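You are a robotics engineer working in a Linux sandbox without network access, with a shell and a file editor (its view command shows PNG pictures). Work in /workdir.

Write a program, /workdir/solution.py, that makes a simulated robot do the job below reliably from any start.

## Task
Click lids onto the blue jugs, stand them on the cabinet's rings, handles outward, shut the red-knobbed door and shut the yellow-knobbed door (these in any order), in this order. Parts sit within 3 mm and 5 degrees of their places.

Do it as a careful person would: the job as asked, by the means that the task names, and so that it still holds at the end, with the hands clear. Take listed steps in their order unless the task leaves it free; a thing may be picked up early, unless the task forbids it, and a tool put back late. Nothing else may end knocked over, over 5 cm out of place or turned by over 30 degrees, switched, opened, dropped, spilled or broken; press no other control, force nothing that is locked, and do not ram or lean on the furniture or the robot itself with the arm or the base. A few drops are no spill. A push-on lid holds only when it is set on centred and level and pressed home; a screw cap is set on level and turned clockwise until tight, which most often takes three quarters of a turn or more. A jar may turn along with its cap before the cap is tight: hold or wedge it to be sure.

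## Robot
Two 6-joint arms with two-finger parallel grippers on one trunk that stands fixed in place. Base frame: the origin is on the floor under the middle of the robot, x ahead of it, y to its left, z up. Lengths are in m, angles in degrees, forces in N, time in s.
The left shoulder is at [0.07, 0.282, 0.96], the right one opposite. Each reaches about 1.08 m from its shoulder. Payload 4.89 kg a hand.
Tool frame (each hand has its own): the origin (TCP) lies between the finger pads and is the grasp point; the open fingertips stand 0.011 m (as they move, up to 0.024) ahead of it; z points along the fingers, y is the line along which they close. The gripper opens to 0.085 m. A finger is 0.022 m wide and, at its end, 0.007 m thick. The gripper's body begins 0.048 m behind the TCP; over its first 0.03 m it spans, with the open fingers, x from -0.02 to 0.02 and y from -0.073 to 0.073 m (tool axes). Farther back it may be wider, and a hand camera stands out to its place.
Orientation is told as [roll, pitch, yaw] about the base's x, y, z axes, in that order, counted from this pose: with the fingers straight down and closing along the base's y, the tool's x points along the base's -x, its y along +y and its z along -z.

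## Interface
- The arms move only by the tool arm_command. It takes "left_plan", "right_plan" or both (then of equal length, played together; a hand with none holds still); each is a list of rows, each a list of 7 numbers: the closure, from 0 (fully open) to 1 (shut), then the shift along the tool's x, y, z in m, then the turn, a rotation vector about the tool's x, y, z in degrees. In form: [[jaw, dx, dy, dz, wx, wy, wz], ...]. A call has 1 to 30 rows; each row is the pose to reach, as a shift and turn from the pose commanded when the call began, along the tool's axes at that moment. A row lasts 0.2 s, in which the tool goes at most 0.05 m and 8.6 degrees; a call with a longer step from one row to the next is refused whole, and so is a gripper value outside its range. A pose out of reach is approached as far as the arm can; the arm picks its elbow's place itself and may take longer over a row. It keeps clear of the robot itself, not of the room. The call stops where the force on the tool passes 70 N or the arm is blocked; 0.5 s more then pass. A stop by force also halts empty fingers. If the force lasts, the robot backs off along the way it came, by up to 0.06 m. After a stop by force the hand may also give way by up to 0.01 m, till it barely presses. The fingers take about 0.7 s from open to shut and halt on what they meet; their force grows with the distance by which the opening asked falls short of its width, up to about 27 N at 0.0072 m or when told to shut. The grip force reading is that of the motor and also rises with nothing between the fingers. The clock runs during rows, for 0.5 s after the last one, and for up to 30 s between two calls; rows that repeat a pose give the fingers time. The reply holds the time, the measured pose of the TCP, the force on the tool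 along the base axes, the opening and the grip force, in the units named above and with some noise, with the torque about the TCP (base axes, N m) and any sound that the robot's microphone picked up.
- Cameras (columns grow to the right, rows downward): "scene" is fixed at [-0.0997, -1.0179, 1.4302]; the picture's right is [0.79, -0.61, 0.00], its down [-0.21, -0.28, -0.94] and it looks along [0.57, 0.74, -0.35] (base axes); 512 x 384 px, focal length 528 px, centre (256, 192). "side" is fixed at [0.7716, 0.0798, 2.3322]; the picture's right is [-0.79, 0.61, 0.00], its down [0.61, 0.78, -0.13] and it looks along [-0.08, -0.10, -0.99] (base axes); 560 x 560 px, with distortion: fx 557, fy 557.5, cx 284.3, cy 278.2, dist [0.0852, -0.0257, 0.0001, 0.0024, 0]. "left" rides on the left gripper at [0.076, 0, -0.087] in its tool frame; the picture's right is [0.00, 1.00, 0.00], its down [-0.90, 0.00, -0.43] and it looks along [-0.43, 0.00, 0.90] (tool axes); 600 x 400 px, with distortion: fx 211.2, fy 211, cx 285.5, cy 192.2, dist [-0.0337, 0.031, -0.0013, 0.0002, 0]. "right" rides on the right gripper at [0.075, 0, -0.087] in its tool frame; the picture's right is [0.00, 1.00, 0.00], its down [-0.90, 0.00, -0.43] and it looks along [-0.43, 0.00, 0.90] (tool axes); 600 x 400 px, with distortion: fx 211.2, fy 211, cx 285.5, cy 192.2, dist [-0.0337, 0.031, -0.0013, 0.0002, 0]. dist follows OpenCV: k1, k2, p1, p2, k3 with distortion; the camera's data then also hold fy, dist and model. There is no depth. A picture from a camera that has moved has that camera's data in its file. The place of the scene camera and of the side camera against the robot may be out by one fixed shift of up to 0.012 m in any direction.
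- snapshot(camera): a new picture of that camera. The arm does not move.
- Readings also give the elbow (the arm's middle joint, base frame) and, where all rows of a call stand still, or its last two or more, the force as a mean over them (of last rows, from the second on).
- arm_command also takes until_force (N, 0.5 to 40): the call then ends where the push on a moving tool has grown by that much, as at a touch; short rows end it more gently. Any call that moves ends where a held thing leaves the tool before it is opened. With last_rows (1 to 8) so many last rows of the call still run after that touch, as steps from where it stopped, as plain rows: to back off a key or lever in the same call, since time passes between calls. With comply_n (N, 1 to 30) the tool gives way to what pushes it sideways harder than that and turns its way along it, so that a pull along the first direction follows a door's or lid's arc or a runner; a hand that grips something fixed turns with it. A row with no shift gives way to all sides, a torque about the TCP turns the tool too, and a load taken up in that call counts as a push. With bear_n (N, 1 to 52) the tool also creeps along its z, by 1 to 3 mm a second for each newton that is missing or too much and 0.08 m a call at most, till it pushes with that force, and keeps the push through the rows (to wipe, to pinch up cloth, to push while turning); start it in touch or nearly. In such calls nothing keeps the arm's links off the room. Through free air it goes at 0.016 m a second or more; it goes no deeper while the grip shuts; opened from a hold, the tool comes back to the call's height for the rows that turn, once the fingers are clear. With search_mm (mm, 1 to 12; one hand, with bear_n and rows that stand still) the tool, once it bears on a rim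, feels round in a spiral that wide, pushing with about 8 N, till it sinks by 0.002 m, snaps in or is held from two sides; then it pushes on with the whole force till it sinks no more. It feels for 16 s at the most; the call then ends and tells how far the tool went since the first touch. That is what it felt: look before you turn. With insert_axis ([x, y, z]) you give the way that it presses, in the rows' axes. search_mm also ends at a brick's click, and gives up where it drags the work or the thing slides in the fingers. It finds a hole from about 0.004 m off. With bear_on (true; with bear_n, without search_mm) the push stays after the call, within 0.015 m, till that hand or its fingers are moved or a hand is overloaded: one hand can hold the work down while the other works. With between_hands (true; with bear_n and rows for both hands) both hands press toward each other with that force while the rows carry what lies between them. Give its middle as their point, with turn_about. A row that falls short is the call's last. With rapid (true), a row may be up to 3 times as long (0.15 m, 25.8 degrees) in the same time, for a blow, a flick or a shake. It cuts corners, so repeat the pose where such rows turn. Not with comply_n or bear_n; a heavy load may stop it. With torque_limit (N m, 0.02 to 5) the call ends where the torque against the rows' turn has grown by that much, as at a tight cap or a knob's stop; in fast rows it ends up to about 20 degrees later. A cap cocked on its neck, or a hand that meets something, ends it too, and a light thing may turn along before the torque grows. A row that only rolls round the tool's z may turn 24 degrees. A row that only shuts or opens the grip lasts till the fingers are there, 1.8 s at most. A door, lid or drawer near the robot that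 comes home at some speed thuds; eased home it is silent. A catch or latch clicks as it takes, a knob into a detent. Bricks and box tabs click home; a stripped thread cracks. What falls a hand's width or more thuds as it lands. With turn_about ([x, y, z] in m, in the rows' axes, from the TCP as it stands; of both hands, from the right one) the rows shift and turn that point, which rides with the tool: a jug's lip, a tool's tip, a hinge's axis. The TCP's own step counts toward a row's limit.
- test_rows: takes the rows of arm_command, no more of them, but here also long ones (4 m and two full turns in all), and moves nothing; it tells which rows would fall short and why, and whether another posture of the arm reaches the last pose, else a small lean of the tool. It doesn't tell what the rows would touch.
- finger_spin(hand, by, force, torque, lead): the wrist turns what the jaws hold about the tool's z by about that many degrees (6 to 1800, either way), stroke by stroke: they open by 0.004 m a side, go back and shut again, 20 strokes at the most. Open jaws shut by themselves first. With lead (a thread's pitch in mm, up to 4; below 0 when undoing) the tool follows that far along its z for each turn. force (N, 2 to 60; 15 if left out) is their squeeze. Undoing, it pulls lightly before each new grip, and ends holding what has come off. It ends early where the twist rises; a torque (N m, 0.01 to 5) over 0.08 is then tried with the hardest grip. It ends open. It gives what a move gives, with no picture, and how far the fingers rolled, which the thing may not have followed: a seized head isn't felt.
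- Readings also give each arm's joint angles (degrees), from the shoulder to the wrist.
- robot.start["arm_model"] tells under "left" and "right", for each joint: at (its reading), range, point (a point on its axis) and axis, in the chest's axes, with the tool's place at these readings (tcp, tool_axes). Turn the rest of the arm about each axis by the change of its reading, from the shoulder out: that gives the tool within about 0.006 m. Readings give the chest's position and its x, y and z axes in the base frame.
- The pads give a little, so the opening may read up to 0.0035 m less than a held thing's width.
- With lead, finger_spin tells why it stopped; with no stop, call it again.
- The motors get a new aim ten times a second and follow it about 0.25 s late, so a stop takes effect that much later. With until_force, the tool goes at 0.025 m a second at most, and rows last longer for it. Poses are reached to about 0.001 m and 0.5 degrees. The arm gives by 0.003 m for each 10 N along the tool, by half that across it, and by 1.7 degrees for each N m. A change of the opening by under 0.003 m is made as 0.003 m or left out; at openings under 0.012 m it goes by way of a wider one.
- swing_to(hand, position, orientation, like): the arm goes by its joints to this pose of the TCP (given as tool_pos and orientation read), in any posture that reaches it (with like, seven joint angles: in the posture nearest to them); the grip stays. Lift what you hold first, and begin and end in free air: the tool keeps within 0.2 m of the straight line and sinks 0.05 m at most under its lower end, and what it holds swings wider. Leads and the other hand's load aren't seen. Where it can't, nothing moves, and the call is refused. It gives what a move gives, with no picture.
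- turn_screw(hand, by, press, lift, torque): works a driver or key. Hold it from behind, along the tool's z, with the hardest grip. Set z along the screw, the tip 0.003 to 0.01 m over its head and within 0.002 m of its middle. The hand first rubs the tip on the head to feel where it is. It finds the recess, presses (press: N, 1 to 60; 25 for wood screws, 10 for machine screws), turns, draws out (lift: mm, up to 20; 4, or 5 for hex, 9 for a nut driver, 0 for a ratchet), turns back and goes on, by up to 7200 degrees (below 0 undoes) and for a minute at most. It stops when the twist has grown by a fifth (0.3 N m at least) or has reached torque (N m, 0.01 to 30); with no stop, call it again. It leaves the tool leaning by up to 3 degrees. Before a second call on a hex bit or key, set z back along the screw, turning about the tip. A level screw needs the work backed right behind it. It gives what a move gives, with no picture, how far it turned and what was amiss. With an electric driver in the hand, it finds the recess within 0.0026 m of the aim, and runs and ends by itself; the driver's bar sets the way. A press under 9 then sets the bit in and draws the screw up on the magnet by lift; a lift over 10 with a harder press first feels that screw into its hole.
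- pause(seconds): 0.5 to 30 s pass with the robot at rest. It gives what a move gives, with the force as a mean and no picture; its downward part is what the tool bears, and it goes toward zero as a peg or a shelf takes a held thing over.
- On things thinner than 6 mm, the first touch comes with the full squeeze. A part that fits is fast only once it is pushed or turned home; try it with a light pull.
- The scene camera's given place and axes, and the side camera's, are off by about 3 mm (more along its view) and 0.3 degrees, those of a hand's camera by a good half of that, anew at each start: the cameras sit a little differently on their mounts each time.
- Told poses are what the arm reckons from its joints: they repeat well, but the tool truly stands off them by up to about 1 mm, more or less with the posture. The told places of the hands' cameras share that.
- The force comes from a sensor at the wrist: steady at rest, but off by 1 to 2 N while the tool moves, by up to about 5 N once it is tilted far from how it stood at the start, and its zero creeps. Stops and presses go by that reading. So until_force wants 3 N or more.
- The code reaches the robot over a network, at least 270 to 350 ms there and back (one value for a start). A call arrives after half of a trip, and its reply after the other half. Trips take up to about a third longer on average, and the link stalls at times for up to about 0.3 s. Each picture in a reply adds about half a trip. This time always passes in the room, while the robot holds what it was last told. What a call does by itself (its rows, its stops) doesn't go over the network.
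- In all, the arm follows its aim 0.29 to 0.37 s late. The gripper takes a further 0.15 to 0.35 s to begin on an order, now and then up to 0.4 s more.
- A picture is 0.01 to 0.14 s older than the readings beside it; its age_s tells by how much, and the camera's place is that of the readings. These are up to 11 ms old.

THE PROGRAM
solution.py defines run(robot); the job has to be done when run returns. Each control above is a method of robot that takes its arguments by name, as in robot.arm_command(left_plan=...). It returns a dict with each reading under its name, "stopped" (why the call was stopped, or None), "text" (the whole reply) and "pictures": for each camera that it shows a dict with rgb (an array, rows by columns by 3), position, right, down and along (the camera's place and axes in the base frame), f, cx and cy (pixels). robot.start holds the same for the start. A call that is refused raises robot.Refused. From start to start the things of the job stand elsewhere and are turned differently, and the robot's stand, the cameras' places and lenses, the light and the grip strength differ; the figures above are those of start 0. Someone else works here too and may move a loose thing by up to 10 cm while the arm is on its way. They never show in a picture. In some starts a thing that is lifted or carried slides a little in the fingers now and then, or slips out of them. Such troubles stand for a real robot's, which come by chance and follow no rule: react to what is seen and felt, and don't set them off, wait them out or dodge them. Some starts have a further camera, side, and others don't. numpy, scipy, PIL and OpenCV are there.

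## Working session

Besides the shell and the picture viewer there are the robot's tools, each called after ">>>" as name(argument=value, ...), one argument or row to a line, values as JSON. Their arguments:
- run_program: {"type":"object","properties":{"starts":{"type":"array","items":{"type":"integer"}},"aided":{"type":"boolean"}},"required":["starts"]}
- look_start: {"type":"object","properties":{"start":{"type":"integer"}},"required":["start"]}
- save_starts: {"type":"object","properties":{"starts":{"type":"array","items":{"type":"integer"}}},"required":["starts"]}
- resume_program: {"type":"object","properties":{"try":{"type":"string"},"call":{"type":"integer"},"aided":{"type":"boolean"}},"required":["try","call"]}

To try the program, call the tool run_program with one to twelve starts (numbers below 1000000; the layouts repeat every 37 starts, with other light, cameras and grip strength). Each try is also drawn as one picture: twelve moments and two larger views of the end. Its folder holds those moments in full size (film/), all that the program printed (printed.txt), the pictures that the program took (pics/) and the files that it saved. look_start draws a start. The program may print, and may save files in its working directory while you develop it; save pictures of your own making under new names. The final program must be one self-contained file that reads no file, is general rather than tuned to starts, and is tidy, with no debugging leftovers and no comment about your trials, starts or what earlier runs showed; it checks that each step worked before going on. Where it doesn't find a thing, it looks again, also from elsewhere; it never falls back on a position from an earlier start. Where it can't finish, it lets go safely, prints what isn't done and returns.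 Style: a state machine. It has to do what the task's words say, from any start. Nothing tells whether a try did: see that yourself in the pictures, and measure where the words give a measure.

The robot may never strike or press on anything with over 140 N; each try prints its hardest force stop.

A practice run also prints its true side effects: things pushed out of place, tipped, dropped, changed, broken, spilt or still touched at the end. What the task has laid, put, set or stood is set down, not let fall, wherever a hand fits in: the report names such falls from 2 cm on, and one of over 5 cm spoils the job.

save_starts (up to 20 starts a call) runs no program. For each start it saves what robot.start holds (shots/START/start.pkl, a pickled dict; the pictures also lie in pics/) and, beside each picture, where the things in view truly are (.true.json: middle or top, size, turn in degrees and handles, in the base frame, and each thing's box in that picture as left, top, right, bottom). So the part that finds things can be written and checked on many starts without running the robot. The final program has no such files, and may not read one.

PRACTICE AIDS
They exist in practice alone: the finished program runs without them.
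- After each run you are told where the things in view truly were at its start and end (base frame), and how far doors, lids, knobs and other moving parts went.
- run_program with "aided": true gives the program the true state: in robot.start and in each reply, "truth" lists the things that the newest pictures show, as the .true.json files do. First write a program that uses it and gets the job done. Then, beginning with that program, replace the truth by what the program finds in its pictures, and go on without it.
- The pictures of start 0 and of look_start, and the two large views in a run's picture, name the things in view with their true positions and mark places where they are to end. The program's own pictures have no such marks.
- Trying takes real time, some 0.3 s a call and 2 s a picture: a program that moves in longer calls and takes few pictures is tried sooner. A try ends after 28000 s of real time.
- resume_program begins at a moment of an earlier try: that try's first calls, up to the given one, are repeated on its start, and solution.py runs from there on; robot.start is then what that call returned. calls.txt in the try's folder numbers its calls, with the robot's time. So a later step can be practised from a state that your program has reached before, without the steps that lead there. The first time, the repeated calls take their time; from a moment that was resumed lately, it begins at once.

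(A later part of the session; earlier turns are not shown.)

```bash
cd /workdir/dev; cat p2_world.py
```

```text
# ------------------------------------------------------------------------------ the scene's model


@dataclass(eq=False)
class Solid:
    """A box with half sizes, grown by a radius in its own x and y."""
    pose: np.ndarray
    half: tuple
    radius: float = 0.0
    support: bool = False

    def distance(self, points):
        pose = self.pose.astype(np.float32)
        out = np.abs((points - pose[:3, 3]) @ pose[:3, :3]) - np.float32(self.half)
        x, y, z = out[..., 0], out[..., 1], out[..., 2]
        flat = (np.hypot(np.maximum(x, 0), np.maximum(y, 0))
                + np.minimum(np.maximum(x, y), 0) - np.float32(self.radius))
        return np.hypot(np.maximum(flat, 0), np.maximum(z, 0)) + np.minimum(np.maximum(flat, z), 0)


def box(frame, x, y, z, support=False):
    low, high = np.sort(np.array([x, y, z], float), axis=1).T
    return Solid(frame @ shift(*(low + high) / 2), tuple((high - low) / 2), 0.0, support)


def drum(frame, radius, low, high):
    return Solid(frame @ shift(z=(low + high) / 2), (0.0, 0.0, (high - low) / 2), radius)


def rod(a, b, radius):
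    frame = shift(*a)
    frame[:3, :3] = Rotation.align_vectors([b - a], [Z])[0].as_matrix()
    return drum(frame, radius, -radius, np.linalg.norm(b - a) + radius)


@dataclass(eq=False)
class Lid:
    pose: np.ndarray
    failures: Counter = field(default_factory=Counter)  # by hand and kind of grasp
    left: list = field(default_factory=list)  # the poses that it was taken from
    missed: bool = False  # it may well not be at its pose any more
    name = 'lid'
    upright = True

    @property
    def middle(self):
        return apply(self.pose, [0.0, 0.0, LID_FLANGE])

    def turn_tab(self, degrees):
        self.pose = self.pose @ turn(Z, degrees)

    def solids(self):
        return [drum(self.pose, LID_RADIUS, 0.0, 0.029),
                box(self.pose, (-TAB_LENGTH / 2, TAB_LENGTH / 2), (-TAB_WIDTH / 2, TAB_WIDTH / 2),
                    (0.029, LID_HEIGHT))]

    def spheres(self):
        return np.c_[np.r_[circle(0.032, 0.012, 12), [[0.0, 0.0, 0.012]]], np.full(13, 0.0125)]


@dataclass(eq=False)
class Jug:
    pose: np.ndarray
    tab: float = None  # the turn of its lid's tab from the handle; None without a lid
    clicked: bool = False
    placed: bool = False
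    failures: Counter = field(default_factory=Counter)
    left: list = field(default_factory=list)
    missed: bool = False
    name = 'jug'

    @property
    def upright(self):
        return tilt_of(self.pose) < 30.0

    @property
    def lidded(self):
        return self.tab is not None

    @property
    def middle(self):
        return apply(self.pose, [0.0, 0.0, JUG_HEIGHT / 2])

    def turn_tab(self, degrees):
        self.tab = (self.tab or 0.0) + degrees

    def seat(self):
        """The pose of its lid in its own frame."""
        return standing(0.0, 0.0, LID_SEAT, self.tab or 0.0)

    def solids(self):
        half = HANDLE_WIDTH / 2
        parts = [drum(self.pose, jug_radius(0.07), 0.0, 0.07),
                 drum(self.pose, JUG_RIM_RADIUS + 0.001, 0.07, JUG_HEIGHT),
                 box(self.pose, (0.04, 0.084), (-half, half), (0.13, 0.145)),
                 box(self.pose, (0.072, 0.087), (-half, half), (0.045, 0.13))]
        return parts + (Lid(self.pose @ self.seat()).solids() if self.lidded else [])

    def spheres(self):
        parts = [[[0.0, 0.0, h, jug_radius(h)] for h in (0.037, 0.06, 0.083, 0.104)],
                 np.c_[circle(0.024, 0.012, 8), np.full(8, 0.012)],
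                 np.c_[circle(0.032, 0.136, 10), np.full(10, 0.015)],
                 [[r, 0.0, h, 0.011] for r, h in HANDLE[1:, :2]]]
        if self.lidded:
            parts.append([[0.0, 0.0, LID_SEAT + 0.03, 0.02]])
        return np.concatenate(parts)


@dataclass
class Scene:
    cabinet: np.ndarray = None
    doors: dict = field(default_factory=lambda: dict.fromkeys(DOOR_SIDE, DOOR_STOP))
    jugs: list = field(default_factory=list)
    lids: list = field(default_factory=list)
    surveyed: bool = True

    def local(self, points):
        return apply(inverse(self.cabinet), points)

    def door_frame(self, colour, angle=None):
        """Origin at the hinge's foot, x along the door, y out of its outer face (mirrored for one door)."""
        side = DOOR_SIDE[colour]
        angle = self.doors[colour] if angle is None else angle
        return (self.cabinet @ shift(side * CABINET_HALF_WIDTH) @ turn(Z, side * angle)
                @ np.diag([-side, -1.0, 1.0, 1.0]))

    def door_solids(self, colour, angle=None):
        frame = self.door_frame(colour, angle)
        along, out, up = KNOB
        return [box(frame, (0.0, DOOR_WIDTH), (0.0, DOOR_THICKNESS), (0.0, CABINET_HEIGHT)),
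                box(frame, (along - 0.013, along + 0.013), (0.0, out + 0.008), (up - 0.013, up + 0.013))]

    def free_swing(self, colour, goal=DOOR_OPEN):
        """The angle nearest to the goal that a door can be swung to without pushing a jug or a lid."""
        spheres = np.concatenate([np.zeros((0, 4))] + [moved(thing.pose, thing.spheres())
                                                       for thing in self.jugs + self.lids])
        angles = np.linspace(self.doors[colour], goal, 30)
        rooms = np.array([clearance_of(spheres[None, :, :3], spheres[:, 3], self.door_solids(colour, angle))[0]
                          for angle in angles])
        pushing = (rooms[1:] < 0.003) & (rooms[1:] < rooms[:-1])
        return angles[pushing.argmax()] if pushing.any() else goal

    def ring(self, index):
        """The pose of a jug that stands on a ring with its handle outward."""
        return self.cabinet @ standing(*RING_SPOTS[index], CABINET_FLOOR, -90.0)

    def nearest_ring(self, jug):
        return min(map(self.ring, range(JUG_COUNT)), key=lambda ring: gap(ring, jug.pose)[0])

    def free_rings(self, jug):
        """The numbers of the rings that no other jug stands on."""
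        return [index for index in range(JUG_COUNT)
                if all(gap(self.ring(index), other.pose)[0] > 0.05 for other in self.jugs if other is not jug)]

    def inside(self, points):
        x, y, _ = np.moveaxis(self.local(points), -1, 0)
        return (abs(x) < CABINET_HALF_WIDTH) & (0.0 < y) & (y < CABINET_DEPTH)

    def top_under(self, points, radius=0.0):
        """The height of what a thing with a foot of that radius stands on at each point."""
        x, y, _ = np.moveaxis(self.local(points), -1, 0)
        on_board = (abs(x) < BOARD_X + radius) & (BOARD_Y[0] - radius < y) & (y < BOARD_Y[1] + radius)
        return self.cabinet[2, 3] + self.inside(points) * CABINET_FLOOR - ~on_board * BOARD_THICKNESS

    def edge_toll(self, points):
        """What it costs to carry a thing through each point: much near and beyond the table's edge."""
        _, y, z = np.moveaxis(self.local(points), -1, 0)
        return 8.0 * special.expit((TABLE_EDGE + 0.25 * z - y) / 0.025)

    def rests(self, thing):
        """Whether a thing's pose has it down on a top."""
        spheres = moved(thing.pose, thing.spheres())
        return (spheres[:, 2] - spheres[:, 3] - self.top_under(spheres[:, :3])).min() < 0.008

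    def steady(self, jug):
        """Whether a jug stands well away from the board's edge, so that it can be pressed on."""
        tops = self.top_under(apply(jug.pose, circle(0.02, 0.0, 8)))
        return jug.upright and tilt_of(jug.pose) < 3.0 and np.ptp(tops) == 0.0

    def walls(self):
        frame, wide, inner = self.cabinet, CABINET_HALF_WIDTH, CABINET_HALF_WIDTH - CABINET_WALL
        depth, height = (0.0, CABINET_DEPTH), (0.0, CABINET_HEIGHT)
        return [box(frame, (-wide, -inner), depth, height), box(frame, (inner, wide), depth, height),
                box(frame, (-wide, wide), (CABINET_DEPTH - 0.008, CABINET_DEPTH), height)]

    def has_room_for(self, thing):
        """Whether a supposed thing stays out of the furniture and the doors, or nearly."""
        spheres = moved(thing.pose, thing.spheres())
        solids = self.walls() + [self.door_solids(colour)[0] for colour in DOOR_SIDE]
        solids += [solid for solid in self.furniture() if solid.support]
        return clearance_of(spheres[None, :, :3], spheres[:, 3], solids)[0] > -0.013

    def screens(self, without=()):
        """What may hide a thing from a camera."""
        rail = box(self.cabinet, (-CABINET_HALF_WIDTH, CABINET_HALF_WIDTH), (0.0, CABINET_WALL),
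                   (CABINET_HEIGHT - 0.013, CABINET_HEIGHT))
        doors = [self.door_solids(colour)[0] for colour in DOOR_SIDE if colour not in without]
        things = [solid for thing in self.jugs + self.lids if thing not in without for solid in thing.solids()[:2]]
        return self.walls() + [rail] + doors + things

    def furniture(self):
        """The cabinet, what it stands on, and the parts of the room that the arms keep out of."""
        frame, wide, table = self.cabinet, CABINET_HALF_WIDTH, -BOARD_THICKNESS
        back = max([0.27] + [self.local(thing.middle)[1] + 0.12 for thing in self.jugs + self.lids])
        return self.walls() + [
            box(frame, (-wide, wide), (0.0, CABINET_DEPTH), (CABINET_HEIGHT - 0.013, CABINET_HEIGHT)),
            box(frame, (-wide, wide), (0.0, CABINET_DEPTH), (-0.1, CABINET_FLOOR), support=True),
            box(frame, (-BOARD_X, BOARD_X), BOARD_Y, (-0.1, 0.0), support=True),
            box(frame, (-BOARD_X, BOARD_X), (BOARD_Y[1] - 0.01, BOARD_Y[1]), (0.0, 0.012), support=True),
            box(frame, (-1.5, 1.5), (TABLE_EDGE, 1.0), (-0.7, table), support=True),
            box(frame, (-0.45, 1.5), (back, 1.0), (table, 0.22)),
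            box(frame, (-1.5, -0.45), (back + 0.02, 1.0), (table, 0.03)),
            box(frame, (0.60, 1.5), (-1.5, TABLE_EDGE), (-0.7, 1.5))]

    def solids(self, without=()):
        if self.cabinet is None:
            return [box(np.eye(4), (0.3, 2.0), (-2.0, 2.0), (0.0, 1.02))]
        solids = self.furniture()
        if not self.surveyed:
            solids.append(box(self.cabinet, (-1.0, 1.0), (TABLE_EDGE, 0.3), (0.0, LID_SEAT + LID_HEIGHT)))
        for colour in DOOR_SIDE:
            if colour not in without:
                solids += self.door_solids(colour)
        for thing in self.jugs + self.lids:
            if thing not in without:
                solids += thing.solids()
        return solids


def clearance_of(points, radii, solids):
    """For each set of spheres, the least distance to the solids (cut off at 0.06 m)."""
    points, radii = points.astype(np.float32), radii.astype(np.float32)
    least = np.full(len(points), 0.06, np.float32)
    if not points.size:
        return least
    middle = (points.min(axis=1) + points.max(axis=1)) / 2
    extent = (np.linalg.norm(points - middle[:, None], axis=2) + radii).max(axis=1)
    for solid in solids:
        near = np.flatnonzero(solid.distance(middle) - extent < least)
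        if near.size:
            least[near] = np.minimum(least[near], (solid.distance(points[near]) - radii).min(axis=1))
    return least


# ------------------------------------------------------------------------------ the robot's model

FULL_OPENING = 0.085


def tip_reach(opening):
    """How far the fingertips stand ahead of the TCP."""
    return np.sqrt(0.0571 ** 2 - (opening / 2 - 0.005) ** 2) - 0.0325


def finger_spheres(opening):
    half, tip = opening / 2, tip_reach(opening)
    elbow = np.interp(opening, [0.0, 0.045, FULL_OPENING], [0.056, 0.061, 0.063]), tip - 0.096
    knuckle = half + 0.024, tip - 0.052
    one = np.concatenate([
        [[x, half + 0.0055, tip - back, 0.0058] for x in (-0.0055, 0.0055) for back in (0.005, 0.017, 0.03)],
        [[0.0, half + 0.012, tip - 0.042, 0.012]],
        *[beads((x, *knuckle), (x, *elbow), 0.009, 4) for x in (-0.009, 0.009)]])
    return np.r_[one, one * [1, -1, 1, 1]]


HAND_SPHERES = np.concatenate([
    beads((0, -0.02, -0.07), (0, 0.02, -0.07), 0.024, 3),
    beads((0, 0, -0.105), (0, 0, -0.205), 0.042, 5),
    beads((0.083, 0, -0.101), (0.05, 0, -0.118), 0.02, 2),
    [[-0.043, y, z, 0.017] for y in (-0.01, 0.01) for z in (-0.096, -0.112)]])


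class Kinematics:
    """Closed-form inverse kinematics of one arm, with the elbow up and the wrist not flipped."""

    def __init__(self, model, chest):
        points = apply(chest, model['point'])
        across = unit(chest[:3, :3] @ model['axis'][1])
        self.sign = np.sign(model['axis'][0][2])
        self.base = points[0]

        def flat(vector):
            return np.linalg.norm(vector - (vector @ across) * across)

        tcp, fingers = apply(chest, model['tcp']), chest[:3, :3] @ model['tool_axes'][2]
        link = unit(chest[:3, :3] @ model['axis'][5])
        self.upper, self.fore = flat(points[3] - points[1]), flat(points[4] - points[3])
        self.link = abs((tcp - points[4]) @ link)
        self.tool = (tcp - points[5]) @ fingers
        self.offset = (points[5] - self.base) @ across
        self.limits = np.delete(np.array(model['range']), 2, axis=0) + [6.0, -6.0]
        self.limits[1:3, 0] = -45.0, 14.0
        self.limits[4] = 20.0, 143.0

    def solve(self, poses):
        """Joint angles, whether they are allowed, and the arm's corner points for each pose."""
        fingers = poses[:, :3, 2]
        wrist = poses[:, :3, 3] - self.tool * fingers - self.base
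        out = np.hypot(wrist[:, 0], wrist[:, 1])
        swing = np.arctan2(wrist[:, 1], wrist[:, 0]) - np.arcsin(np.clip(self.offset / out, -1, 1))
        ahead = np.stack([np.cos(swing), np.sin(swing), 0 * swing], 1)
        across = np.cross(Z, ahead)
        link = unit(np.cross(fingers, across))
        joint = wrist - self.link * link
        reach, height = np.sum(joint * ahead, 1), joint[:, 2]
        cosine = (reach ** 2 + height ** 2 - self.upper ** 2 - self.fore ** 2) / (2 * self.upper * self.fore)
        elbow = np.arccos(np.clip(cosine, -1, 1))
        shoulder = np.arctan2(reach, height) - np.arctan2(self.fore * np.sin(elbow),
                                                          self.upper + self.fore * np.cos(elbow))

        def about(axis, a, b):
            return np.arctan2(np.sum(np.cross(a, b) * axis, 1), np.sum(a * b, 1))

        angles = np.degrees(np.stack([
            self.sign * swing, shoulder, elbow,
            shoulder + elbow - np.arctan2(np.sum(link * ahead, 1), link[:, 2]) + np.pi / 2,
            np.pi / 2 - self.sign * about(link, np.cross(across, link), fingers),
            self.sign * about(fingers, -link, poses[:, :3, 0])], 1))
        angles[:, 3] = wrap(angles[:, 3] - 100.0) + 100.0
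        allowed = np.all((angles > self.limits[:, 0]) & (angles < self.limits[:, 1]), 1) & (out > 0.19)
        bend = self.upper * (np.sin(shoulder)[:, None] * ahead + np.cos(shoulder)[:, None] * Z)
        inward = self.offset * across
        corners = self.base + np.stack([inward, bend + inward, bend, joint - 1.1 * inward,
                                        joint - 0.02 * link, wrist + 0.02 * link], 1)
        return angles, allowed, corners

    @staticmethod
    def spheres(corners):
        """The middles and radii of spheres round the upper arm, the forearm and the wrist."""
        rows = [(0, 1, 0.062, 6), (2, 3, 0.052, 8), (3, 4, 0.048, 4), (4, 5, 0.048, 4)]
        points = [np.linspace(corners[:, a], corners[:, b], count, axis=1) for a, b, _, count in rows]
        return np.concatenate(points, 1), np.concatenate([np.full(n, r) for _, _, r, n in rows])

    def solids(self, pose):
        corners = self.solve(pose[None])[2][0]
        return [rod(corners[a], corners[a + 1], 0.085) for a in range(5)] + [
            drum(pose, 0.1, -self.tool - 0.06, 0.03)]


def trunk_solids(chest, arms):
    return [box(chest, (-0.1, 0.155), (-0.55, 0.55), (-0.22, -0.155)), drum(chest, 0.07, -1.0, 1.0)] + [
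        drum(shift(*arm.base), 0.095, -0.17, 0.1) for arm in arms]


class Space:
    """Where one arm, with its fingers' opening and its load, can go among solids."""

    MARGIN = 0.022

    def __init__(self, kinematics, solids, trunk, opening, load=None):
        self.kinematics, self.solids, self.trunk = kinematics, solids, trunk
        self.fingers = finger_spheres(opening)
        self.load = np.zeros((0, 4)) if load is None else load

    def clearance(self, poses, touching=False):
        """The room left at each pose, -1 where it is out of reach. With touching, the load and
        the fingers may come down to what supports things."""
        _, allowed, corners = self.kinematics.solve(poses)
        room = np.full(len(poses), -1.0)
        poses, corners = poses[allowed], corners[allowed]
        arm, arm_radii = self.kinematics.spheres(corners)
        solids = self.solids + self.trunk
        upright = [solid for solid in solids if not solid.support]
        hand = apply(poses, HAND_SPHERES[:, :3])
        load = apply(poses, self.load[:, :3])
        parts = [clearance_of(arm[:, 1:6], arm_radii[1:6], self.solids),
                 clearance_of(arm[:, 6:], arm_radii[6:], solids),
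                 clearance_of(hand, HAND_SPHERES[:, 3], solids),
                 clearance_of(apply(poses, self.fingers[:, :3]), self.fingers[:, 3],
                              upright if touching else solids),
                 clearance_of(load, self.load[:, 3], upright if touching else solids)]
        ends = np.concatenate([hand, load[:, :4]], 1)
        radii = np.r_[HAND_SPHERES[:, 3], self.load[:4, 3]]
        own = np.linalg.norm(ends[:, :, None] - arm[:, None, :13], axis=3) - radii[:, None] - arm_radii[:13]
        room[allowed] = np.min(parts + [own.min(axis=(1, 2), initial=1.0)], axis=0)
        return room

    def line_room(self, a, b, touching=False):
        """The poses on the straight way from a to b and the room at each; -1 where a joint would jump."""
        poses = np.concatenate([a[None], between(a, b, 0.012, 3.0)])
        angles, allowed, _ = self.kinematics.solve(poses)
        if not allowed[1:].all() or np.abs(np.diff(angles, axis=0)).max() > 15.0:
            return poses, np.full(len(poses), -1.0)
        return poses, self.clearance(poses, touching)

    def blocked(self, a, b):
        """Whether the hand or the load plainly runs into a solid between poses a and b; one of them is many."""
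        probes = np.r_[HAND_SPHERES[[1, 4]], self.load[:1]]
        points = np.linspace(*np.broadcast_arrays(apply(a, probes[:, :3]), apply(b, probes[:, :3])), 12, axis=1)
        return clearance_of(points[:, 1:-1].reshape(len(points), -1, 3), np.tile(probes[:, 3], 10), self.solids) < -0.01

    def length(self, a, b, toll):
        """How long the straight ways from a to b count, with the toll for where the load passes."""
        distance, angle = gap(a, b)
        if toll is None:
            return np.hypot(distance, 0.002 * angle)
        here, there = (pose[..., :3, :] @ np.r_[self.load[:, :3].mean(axis=0), 1.0] for pose in (a, b))
        tolls = [toll(here + part * (there - here)) for part in np.arange(0.1, 1.0, 0.2)]
        return np.hypot(distance, 0.002 * angle) + distance * np.mean(tolls, axis=0)

    def route(self, start, goal, toll=None):
        """Way points to the goal, with two corners at most and room to spare; None if there are none."""
        ends = np.array([start, goal])
        end_room = self.clearance(ends)
        if end_room[1] < 0.0:
            return None

        def free(a, b):
            poses, room = self.line_room(a, b)
            distance, angle = gap(poses[:, None], ends[None])
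            needed = (end_room - 0.002 + 0.1 * (distance + 0.001 * angle)).min(axis=1)
            return bool(np.all(room[1:] >= np.clip(needed[1:], -0.01, self.MARGIN)))

        if free(start, goal):
            return [goal]
        nodes = self.corners(start, goal)
        if not len(nodes):
            return None
        first, last = (np.where(self.blocked(end, nodes), np.inf, self.length(end, nodes, toll)) for end in ends)
        cost = first[:, None] + self.length(nodes[:, None], nodes[None], toll) + last[None] + 0.05
        cost[np.diag_indices(len(nodes))] -= 0.05
        cost[gap(nodes[:, None], nodes[None])[1] > 170.0] = np.inf
        leaves, arrives = {}, {}
        for _ in range(1500):
            i, j = np.unravel_index(np.argmin(cost), cost.shape)
            if cost[i, j] == np.inf:
                break
            if i not in leaves:
                leaves[i] = free(start, nodes[i])
                cost[i, self.blocked(nodes[i], nodes) if leaves[i] else slice(None)] = np.inf
            elif j not in arrives:
                arrives[j] = free(nodes[j], goal)
                cost[:, j] += 0.0 if arrives[j] else np.inf
            elif i == j or free(nodes[i], nodes[j]):
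                return [nodes[i], goal] if i == j else [nodes[i], nodes[j], goal]
            else:
                cost[i, j] = np.inf
        return None

    def corners(self, start, goal, count=260):
        """Free poses to route through; they keep the load as level as it is at one of the ends."""
        rng = np.random.default_rng(0)
        nodes = []
        for end in (start, goal):
            inward = unit((self.kinematics.base - end[:3, 3]) * [1, 1, 0])
            for up, back in itertools.product((0.0, 0.05, 0.1, 0.16, 0.23, 0.27, 0.3), (-0.05, 0.0, 0.08, 0.16)):
                nodes += [shift(*(up * Z + back * inward)) @ end, shift(z=up) @ end @ shift(z=-back - 0.05)]
        low = np.minimum(start[:3, 3], goal[:3, 3]) - [0.25, 0.25, 0.0]
        high = np.maximum(start[:3, 3], goal[:3, 3]) + [0.12, 0.2, 0.3]
        for _ in range(4 * count):
            end = (start, goal)[rng.integers(2)]
            if not len(self.load) and rng.random() < 0.3:
                end = FINGERS_DOWN
            node = turn(Z, rng.choice([0.0, rng.normal(0.0, 40.0), rng.uniform(-180.0, 180.0)])) @ end
            node[:3, 3] = rng.uniform(low, high)
            nodes.append(node)
        nodes = np.array(nodes)
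        return nodes[self.clearance(nodes) > self.MARGIN][:count]
```

```bash
cd /workdir/dev; cat p3_plans.py
```

```text
# ---------------------------------------------------------------------------- grasps and transfers


@dataclass(eq=False)
class Grasp:
    kind: str
    tool: np.ndarray  # the tool's pose in the thing's frame
    opening: float  # of the fingers on their way in and out
    width: float  # of what they close on
    cost: float


def tab_grasps(seat=np.eye(4)):
    grasps = []
    for heading, lean in itertools.product((0, 180), (0, 15, -15, 28, -28, 40)):
        sine, cosine = np.sin(np.radians(lean)), np.cos(np.radians(lean))
        height = 0.030 + 0.011 * abs(sine) + tip_reach(TAB_WIDTH) * cosine
        tool = seat @ turn(Z, heading) @ hand_pose((-0.017 * sine, 0.0, height), 0.0, lean)
        grasps.append(Grasp('tab', tool, 0.04, TAB_WIDTH, (lean / 40) ** 2 + 0.2 * (lean < 0)))
    return grasps


def handle_grasps():
    """Pinches of the handle's two edges at its bend, where the jug can't swing between the pads."""
    return [Grasp('shelve' if lean > 50 else 'handle',
                  hand_pose((0.074, 0.0, 0.133), 180.0, lean, roll) @ shift(z=-0.001 - 0.003 * (lean < 50)),
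                  0.042, HANDLE_WIDTH, abs(lean - 65) / 30 if lean > 50 else 0.4)
            for lean, roll in [(65, 0), (55, 0), (73, 0), (40, 0), (25, 0), (10, 0), (25, 180), (10, 180)]]


def clear_of_jug(grasps):
    """Those of the grasps in which the hand has room beside the jug that it takes."""
    solids, kept = Jug(np.eye(4)).solids(), []
    for grasp in grasps:
        spheres = np.r_[HAND_SPHERES, finger_spheres(FULL_OPENING)] if grasp.kind == 'body' else HAND_SPHERES
        if clearance_of(apply(grasp.tool[None], spheres[:, :3]), spheres[:, 3], solids)[0] > -0.002:
            kept.append(grasp)
    return kept


@functools.cache
def rim_grasps():
    grasps = []
    for azimuth, way, lean in itertools.product((60, 90, 120, 150, 210, 240, 270, 300), (90, -90),
                                                (0, 15, -15, 30, -30, 45, -45)):
        depth = 0.010 / np.cos(np.radians(lean)) + 0.0055 * abs(np.tan(np.radians(lean)))
        tool = (turn(Z, azimuth) @ hand_pose((0.0435, 0.0, JUG_HEIGHT - 0.009), way, lean)
                @ shift(z=depth - tip_reach(0.0)))
        grasps.append(Grasp('rim', tool, 0.03, 0.007, 0.8 + (lean / 45) ** 2 / 2 + 0.4 * (120 < azimuth < 240)))
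    return grasps


@functools.cache
def flat_grasps():
    """Pinches of the handle's inner and outer face, from beside the jug."""
    grasps = []
    for side, roll, lean in itertools.product((1, -1), (0, 180), (148, 135, 120, 105, 90, 75, 60, 45, 35)):
        sine, cosine = np.sin(np.radians(lean)), abs(np.cos(np.radians(lean)))
        tool = hand_pose((0.0815, -side * 0.006, 0.092), side * -90.0, lean, roll)
        tool = tool @ shift(z=-tip_reach(HANDLE_THICKNESS) - 0.0077 * cosine / sine)
        grasps.append(Grasp('flat', tool, 0.032, HANDLE_THICKNESS, 0.9 + abs(lean - 60) / 150))
    return grasps


@functools.cache
def body_grasps():
    """Grips across the body of a lying jug near its foot, where that is narrow enough."""
    ways = ((68, 0.035, 0.007), (90, 0.035, 0.002), (112, 0.03, 0.005), (135, 0.022, 0.002), (158, 0.018, 0.002))
    return clear_of_jug(
        Grasp('body', turn(Z, azimuth) @ hand_pose((0.0, 0.0, height), 180.0, lean, roll) @ shift(z=-short),
              FULL_OPENING, 2 * jug_radius(height), 1.6 + lean / 200)
        for azimuth in np.arange(67.5, 300.0, 22.5) for lean, height, short in ways for roll in (0, 180))


def grasps_of(thing):
    if isinstance(thing, Lid):
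        return tab_grasps()
    grasps = flat_grasps() + (handle_grasps() if thing.upright else body_grasps())
    return grasps + (tab_grasps(thing.seat()) if thing.lidded else rim_grasps())


@dataclass(eq=False)
class Transfer:
    """One pick and place."""
    hand: object
    thing: object
    grasp: Grasp
    target: np.ndarray
    cost: float
    onto: Jug = None  # the jug that a lid goes onto
    door: tuple = None  # a door that has to make way first, and the angle for it


class Planner:
    """Chooses the hand, the grasp and the place for each move of a thing."""

    LEAST_ROOM = 0.003
    WAY_IN = 0.06
    LIFT = 0.03
    SEAT_LIFT = 0.045
    SHELF_LIFT = 0.02
    SHELF_WAY = 0.165
    MOST_TRANSFERS = 5  # of one jug, after which its detours are given up
    VIEW_RAY = 12.0  # from the fingers' direction to the middle of the camera's free view

    def __init__(self, scene, hands, trunk):
        self.scene, self.hands, self.trunk = scene, hands, trunk

    def space(self, hand, opening, load=None, without=(), parked=True):
        """The free space of a hand; the other one counts as parked or as where it is."""
        other = next(h for h in self.hands if h is not hand)
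        solids = self.scene.solids(without) + other.kinematics.solids(other.park if parked else other.pose)
        return Space(hand.kinematics, solids, self.trunk, opening, load)

    def way_out(self, pose):
        """The poses that a thing passes on its straight ways up from where it rests."""
        if pose[2, 3] > self.scene.cabinet[2, 3] + 0.1:
            return [shift(z=self.SEAT_LIFT) @ pose]
        if not self.scene.inside(pose[:3, 3]):
            return [shift(z=self.LIFT) @ pose]
        raised = shift(z=self.SHELF_LIFT) @ pose
        return [raised, shift(*-self.SHELF_WAY * self.scene.cabinet[:3, 1]) @ raised]

    def prices(self, hand, thing, grasps, poses, without=()):
        """For each pose and grasp, the cost of taking or leaving the thing there; inf if it can't be done."""
        poses = np.reshape(poses, (-1, 4, 4))
        clear = np.reshape([self.way_out(pose)[-1] for pose in poses], (-1, 4, 4))
        tools = np.reshape([grasp.tool for grasp in grasps], (-1, 4, 4))
        held = poses[:, None] @ tools
        room = np.full(held.shape[:2], 0.06)
        for opening in {grasp.opening for grasp in grasps}:
            space = self.space(hand, opening, without=(thing, *without))
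            for passed in (held, clear[:, None] @ tools, held @ shift(z=-self.WAY_IN),
                           held @ shift(z=-self.WAY_IN / 2)):
                left = (room > self.LEAST_ROOM) & [grasp.opening == opening for grasp in grasps]
                room[left] = np.minimum(room[left], space.clearance(passed[left], touching=True))
        angles = hand.kinematics.solve(held.reshape(-1, 4, 4))[0].reshape(*room.shape, 6)
        strain = np.maximum(35.0 - angles[..., 2], 0.0) / 30 + np.maximum(abs(angles[..., 5]) - 150, 0.0) / 20
        own = [grasp.cost / 2 + 0.4 * thing.failures[hand, grasp.kind] for grasp in grasps]
        middles = apply(poses, [apply(inverse(thing.pose), thing.middle)])
        levers = abs(np.sum(np.cross(middles - held[..., :3, 3], Z) * held[..., :3, 1], axis=-1))
        sway = np.maximum(levers - 0.025, 0.0) * [30.0 * (grasp.kind in ('tab', 'flat')) for grasp in grasps]
        return np.where(room > self.LEAST_ROOM, own + strain + sway + np.maximum(0.025 - room, 0.0) * 50, np.inf)

    def spots(self, thing, upright=True):
        """Free poses on the board and on the table to leave a thing in, and what each costs."""
        scene = self.scene
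        if upright:
            places = ([(x, -0.085, 0.0) for x in RING_SPOTS[:, 0]]
                      + [(s * x, y, 0.3) for s in (1, -1) for x in (0.3, 0.37, 0.49, 0.56)
                         for y in (-0.125, -0.06, 0.01, 0.08)])
            turns = [(heading,) for heading in range(-180, 180, 30)]
            feet = circle(JUG_FOOT_RADIUS + 0.012, 0.0, 8)
        else:
            places = [(s * x, y, 0.3) for s in (1, -1) for x in (0.32, 0.52, 0.55, 0.62)
                      for y in (-0.1, -0.06, 0.0, 0.08)]
            turns = list(itertools.product(range(-180, 180, 15), ('left', 'right')))
            feet = [(r, 0.0, h) for r in (0.0, 0.095) for h in (-0.01, JUG_HEIGHT + 0.01)]
        poses, costs = [], []
        for (x, y, cost), turned in itertools.product(places, turns):
            top = scene.top_under(apply(scene.cabinet, (x, y, 0.0)))
            pose = scene.cabinet @ (standing if upright else lying)(x, y, top - scene.cabinet[2, 3], *turned)
            corners = apply(pose, feet)
            if np.all(scene.top_under(corners) == top) and scene.local(corners)[:, 1].min() > TABLE_EDGE + 0.02:
                poses.append(pose)
                costs.append(cost)
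        poses, spheres = np.array(poses), thing.spheres()
        solids = [solid for solid in scene.solids((thing,)) + self.trunk if not solid.support]
        room = clearance_of(apply(poses, spheres[:, :3]), spheres[:, 3], solids)
        costs = np.array(costs) + (0.06 - room) * 10
        good = room > Space.MARGIN
        for pose in [thing.pose, *thing.left]:
            distance, angle = gap(poses, pose)
            good &= (distance > 0.03) | (angle > 20.0)
        return poses[good], costs[good]

    def transfers(self, thing, poses, rest):
        """The transfers that take a thing to one of the poses, given what each pose costs afterward."""
        poses, rest = poses[np.isfinite(rest)], rest[np.isfinite(rest)]
        distance, angle = gap(poses, thing.pose)
        moves = []
        for hand in self.hands if len(poses) else ():
            grasps = grasps_of(thing)
            taking = self.prices(hand, thing, grasps, thing.pose)[0]
            grasps = [grasp for grasp, price in zip(grasps, taking) if price < np.inf]
            total = self.prices(hand, thing, grasps, poses) + taking[taking < np.inf]
            total += (rest + 1.0 + 2.0 * distance + angle / 600)[:, None]
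            moves += [Transfer(hand, thing, grasps[k], poses[i], total[i, k])
                      for i, k in zip(*np.nonzero(total < np.inf))]
        return moves

    def onward_costs(self, jug, poses, goals, rest, grasps):
        """For each pose, what it costs to take the jug from there to the best of the goals."""
        goals, rest = goals[np.isfinite(rest)], rest[np.isfinite(rest)]
        costs = np.full(len(poses), np.inf)
        ways = 1.0 + 2.0 * gap(poses[:, None], goals[None])[0] + rest
        for hand in self.hands if len(goals) else ():
            taking = self.prices(hand, jug, grasps, poses)
            for k in np.flatnonzero(np.isfinite(taking).any(axis=0)):
                leaving = self.prices(hand, jug, grasps[k:k + 1], goals)[:, 0]
                costs = np.minimum(costs, taking[:, k] + (ways + leaving).min(axis=1))
        return costs

    def overhang(self, move):
        """How much nearer to the table's edge than it has to the load comes on its way; None if there is no way."""
        hand, thing, grasp = move.hand, move.thing, move.grasp
        loaded = self.space(hand, grasp.width, moved(inverse(grasp.tool), thing.spheres()), (thing,))
        start, end = (self.way_out(pose)[-1] @ grasp.tool for pose in (thing.pose, move.target))
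        way = loaded.route(start, end, self.scene.edge_toll)
        if way is None or self.space(hand, grasp.opening).route(
                hand.park, thing.pose @ grasp.tool @ shift(z=-self.WAY_IN)) is None:
            return None
        middle = apply(inverse(thing.pose @ grasp.tool), thing.middle)
        depths = [self.scene.local(apply(pose, middle))[1] for pose in [start, *way]]
        return min(depths[0], depths[-1], TABLE_EDGE + 0.06) - min(depths)

    def best(self, moves, sequel=None):
        """The cheapest move that can be routed, over the table if possible, and after which a sequel finds a move."""
        misses, second_best = Counter(), None
        for move in sorted(moves, key=lambda move: move.cost):
            grasp, target = (move.hand, move.thing, move.grasp), move.target.tobytes()
            if misses[grasp] >= 2 or misses[target] or sum(misses.values()) >= 20:
                continue
            overhang = self.overhang(move)
            if overhang is None or (overhang > 0.01 and second_best):
                misses[grasp] += 1 if overhang is None else 2
                continue
            before, move.thing.pose = move.thing.pose, move.target
            leads_on = sequel is None or sequel() is not None
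            move.thing.pose = before
            if not leads_on:
                misses[target] += 2
            elif overhang > 0.01:
                misses[grasp], second_best = 2, move
            else:
                return move
        return second_best

    def lid_transfers(self, jug, place):
        """The transfers of a loose lid onto a jug whose foot is at that place."""
        seats = np.array([standing(*place + LID_SEAT * Z, heading) for heading in range(-180, 180, 20)])
        moves, grasps = [], tab_grasps()
        for hand in self.hands:
            seating = self.prices(hand, Lid(np.eye(4)), grasps, seats, (jug,))
            for lid in self.scene.lids if np.isfinite(seating).any() else ():
                distance, angle = gap(seats, lid.pose)
                total = (seating + self.prices(hand, lid, grasps, lid.pose)[0]
                         + (2.0 * distance + angle / 600 + jug.failures[hand, 'seat'])[:, None])
                moves += [Transfer(hand, lid, grasps[k], seats[i], total[i, k], jug)
                          for i, k in zip(*np.nonzero(total < np.inf))]
        return moves

    def lid_move(self, jugs):
        """A lid's transfer onto one of the jugs, chosen so that the other lids suit the other jugs."""
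        lids, worst = self.scene.lids, 5.0
        moves = [move for jug in jugs if self.scene.steady(jug) for move in self.lid_transfers(jug, jug.pose[:3, 3])]
        pairs = {(jug, lid): min([m.cost for m in moves if m.onto is jug and m.thing is lid] + [worst])
                 for jug in jugs for lid in lids}
        for move in moves:
            others = [jug for jug in jugs if jug is not move.onto]
            move.cost = 1.1 * move.cost + min(
                sum(pairs[pair] for pair in zip(others, order))
                for order in itertools.permutations(lid for lid in lids if lid is not move.thing))
        return self.best(moves)

    def standing_moves(self, jug):
        """Tries for the first transfer toward standing a jug where one of the lids can go on it."""
        poses, costs = self.spots(jug)
        places, place_of = np.unique(poses[:, :3, 3].round(4), axis=0, return_inverse=True)
        seating = [min([move.cost for move in self.lid_transfers(jug, place)] + [np.inf]) for place in places]
        rest = costs + np.array(seating)[place_of.ravel()] / 2
        yield self.best(self.transfers(jug, poses, rest), lambda: self.best(self.lid_transfers(jug, jug.pose[:3, 3])))
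        yield from self.detours(jug, poses, costs, rest)

    def shelving_moves(self, jug):
        """Tries for the first transfer toward standing a jug on one of the free rings."""
        rings = self.scene.free_rings(jug)
        goals = np.reshape([self.scene.ring(index) for index in rings], (-1, 4, 4))
        goal_costs = np.array([0.5 * (index == 1) for index in rings])

        def direct():
            return self.best([move for move in self.transfers(jug, goals, goal_costs) if move.grasp.kind == 'shelve'])

        move = direct()
        if move is not None:
            yield move
        poses, costs = self.spots(jug)
        shelving = [grasp for grasp in handle_grasps() if grasp.kind == 'shelve']
        rest = costs + self.onward_costs(jug, poses, goals, goal_costs, shelving)
        yield self.best(self.transfers(jug, poses, rest), direct)
        yield from self.detours(jug, poses, costs, rest)

    def detours(self, jug, poses, costs, rest):
        """Tries for a transfer after which a jug can go on to the poses: standing elsewhere, or lying otherwise."""
        if not np.isfinite(rest).any() or len(jug.left) > self.MOST_TRANSFERS:
            return
        tops = tab_grasps(jug.seat()) if jug.lidded else rim_grasps()[::5]
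        onward = self.onward_costs(jug, poses, poses, rest, handle_grasps() + tops)
        yield self.best(self.transfers(jug, poses, costs + onward))
        if not jug.upright:
            beds, bed_costs = self.spots(jug, upright=False)
            onward = self.onward_costs(jug, beds, poses, costs, [g for g in grasps_of(jug) if g.tool[2, 2] < 0.1])
            yield self.best(self.transfers(jug, beds, bed_costs + onward))

    def moves_aside(self, thing):
        """The transfers of a thing to the free places; to lie there if it can't be stood up."""
        moves = self.transfers(thing, *self.spots(thing))
        return moves if moves or thing.upright else self.transfers(thing, *self.spots(thing, upright=False))

    def freeing_moves(self, thing, neighbours):
        """Tries for a transfer that frees a hemmed-in thing: of a neighbour, or of itself once a door is swung."""
        scene = self.scene
        for other in neighbours:
            if np.linalg.norm(other.middle - thing.middle) < 0.25:
                yield self.best(self.moves_aside(other), lambda: self.best(self.moves_aside(thing)))
        colour = next(colour for colour, side in DOOR_SIDE.items() if side * scene.local(thing.middle)[0] >= 0.0)
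        for goal in (85.0, 65.0, 45.0, DOOR_STOP - 2.0):
            before, angle = scene.doors[colour], scene.free_swing(colour, goal)
            scene.doors[colour] = angle
            move = self.best(self.moves_aside(thing))
            scene.doors[colour] = before
            if move is not None and self.door_sweeps(colour, angle):
                yield replace(move, door=(colour, angle))

    def clearing_move(self):
        """A transfer that frees a hemmed-in thing, else one that takes a loose thing to a roomier place."""
        things = self.scene.lids + [jug for jug in self.scene.jugs if not jug.placed]
        moves = list(filter(None, (self.best(self.moves_aside(thing)) for thing in things)))
        free = [move.thing for move in moves]
        freeing = (move for thing in things if thing not in free for move in self.freeing_moves(thing, free))
        return next(filter(None, freeing), None) or min(
            moves, key=lambda move: move.cost + len(move.thing.left), default=None)

    def next_move(self):
        """The next transfer of the job, lids first and detours last; None if there is none that can be done."""
        scene = self.scene
        loose = sorted((jug for jug in scene.jugs if not jug.placed),
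                       key=lambda jug: (not jug.upright, not scene.inside(jug.middle), abs(scene.local(jug.middle)[0])))
        bare = [jug for jug in loose if not jug.lidded]
        if bare and scene.lids:
            tries = [iter([self.lid_move(bare)]), *map(self.standing_moves, bare)]
        else:
            tries = [self.shelving_moves(jug) for jug in loose if jug.clicked]
        return next(filter(None, (next(moves, None) for _ in range(3) for moves in tries)), None)

    def refuges(self, hand, grasp):
        """The free poses that a hand can leave its load in, the nearest first."""
        thing = hand.load
        choices = [self.spots(thing)]
        if self.scene.rests(replace(thing, pose=thing.left[-1])):
            choices.append((thing.left[-1][None], [0.0]))
        if isinstance(thing, Jug):
            poses, costs = self.spots(thing, upright=False)
            choices.append((poses, costs + 3.0))
        poses, costs = (np.concatenate(column) for column in zip(*choices))
        distance, angle = gap(poses, thing.pose)
        costs = costs + self.prices(hand, thing, [grasp], poses)[:, 0] + 4.0 * distance + angle / 200
        for index in np.argsort(costs)[:12]:
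            if costs[index] < np.inf and self.route(hand, hand.holding(self.way_out(poses[index])[-1])):
                yield poses[index]

    def present_space(self, hand):
        """The free space of a hand as it is now, with its load."""
        if hand.load is None:
            return self.space(hand, hand.width, parked=False)
        return self.space(hand, hand.width, moved(hand.held, hand.load.spheres()), (hand.load,), parked=False)

    def route(self, hand, goal):
        """Way points from where a hand is to the goal, over the table with a load; None if there are none."""
        space = self.present_space(hand)
        if hand.load is not None:
            return space.route(hand.aim, goal, self.scene.edge_toll) or space.route(hand.aim, goal)
        way = space.route(hand.aim, goal)
        if way is None:
            legs = space.route(hand.park, goal), space.route(hand.aim, hand.park)
            way = legs[1] + legs[0] if all(legs) else None
        return way

    def way_back(self, hand):
        """The end of the short straight move that best frees a hand; None where it is free."""
        space, pose = self.present_space(hand), hand.aim
        if space.clearance(pose[None])[0] > 0.015:
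            return None
        ways = [-pose[:3, 2], Z, unit(Z - pose[:3, 2]), -self.scene.cabinet[:3, 1],
                unit(hand.kinematics.base - pose[:3, 3])]
        ends = [shift(*0.05 * way) @ pose for way in ways]
        rooms = [space.line_room(pose, end)[1] for end in ends]
        return ends[np.argmax([3.0 * room.min() + room.mean() for room in rooms])]

    def viewpoints(self, hand, points, distance, tilt, heading=None, near=None, without=()):
        """Tool poses from which the camera sees the points from about that distance, tilt (from
        straight down) and heading, the best first."""
        ray = turn(Y, -self.VIEW_RAY)[:3, 2]
        choices = np.array(list(itertools.product(range(-180, 180, 15), range(0, 71, 14), (1.0, 1.3))))
        poses = np.array([hand_pose(points.mean(axis=0), way, slant - self.VIEW_RAY)
                          @ shift(*-hand.eye - farther * distance * ray) for way, slant, farther in choices])
        ways, slants, farther = choices.T
        away, angle = gap(poses, hand.park if near is None else near)
        costs = abs(slants - tilt) / 50 + 2.0 * farther + 0.5 * away
        costs += angle / 400 if heading is None else abs(wrap(ways - heading)) / 80
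        free = np.flatnonzero(self.space(hand, hand.opening).clearance(poses) > Space.MARGIN)
        screens = self.scene.screens(without)
        costs[free] += [5.0 * hidden(apply(pose, hand.eye), points, screens).mean() for pose in poses[free]]
        return poses[free[np.argsort(costs[free])]]

    def past_load(self, view, points):
        """Tool poses near the present one from which the camera sees the points past its load, the best first."""
        hand = view.hand
        steps = np.concatenate([circle(radius, height, 12) for radius, height in ((0.06, 0.02), (0.085, 0.03))])
        poses = np.array([shift(*step) @ hand.aim for step in steps])
        poses = poses[self.present_space(hand).clearance(poses) > 0.015]
        merits = []
        for pose in poses:
            seen = apply(view.tool @ inverse(pose), points)
            ray = unit(seen.mean(axis=0) - view.camera[:3, 3])
            merits.append(view.sees(seen, hand.load.solids()).mean() - ray[2])
        return poses[np.argsort(np.negative(merits))]

    def door_sweeps(self, colour, goal):
        """Hands with the poses in which their shut fingers push a door round to an angle, the best first."""
        scene = self.scene
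        side = np.sign(scene.doors[colour] - goal + 1e-6)
        push = 0.15, DOOR_THICKNESS / 2 + side * (DOOR_THICKNESS / 2 + 0.014), CABINET_HEIGHT - 0.018
        angles = np.linspace(scene.doors[colour] + 12.0 * side, goal, 25)
        spots = [apply(scene.door_frame(colour, angle), push) for angle in angles]
        body = np.r_[HAND_SPHERES, finger_spheres(0.0)[7:15]]
        sweeps = []
        for hand in self.hands:
            space = self.space(hand, 0.0, without=(colour,))
            for heading, lean in itertools.product(range(-180, 180, 15), (0, 15, 30)):
                poses = np.array([hand_pose(spot, heading, lean) @ shift(z=-0.017) for spot in spots])
                joints = hand.kinematics.solve(poses)[0]
                room = space.clearance(poses).min()
                if room > 0.005 and abs(np.diff(joints, axis=0)).max() < 15.0:
                    room = min(room, *(clearance_of(apply(pose[None], body[:, :3]), body[:, 3],
                                                    scene.door_solids(colour, angle))[0]
                                       for pose, angle in zip(poses[::4], angles[::4])))
                    sweeps.append((lean / 30 + max(0.02 - room, 0.0) * 100 + max(35.0 - joints[:, 2].min(), 0.0) / 20
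                                   + abs(joints[:, 5]).max() / 300, hand, poses))
        return [sweep[1:] for sweep in sorted(sweeps, key=lambda sweep: sweep[0])]
```

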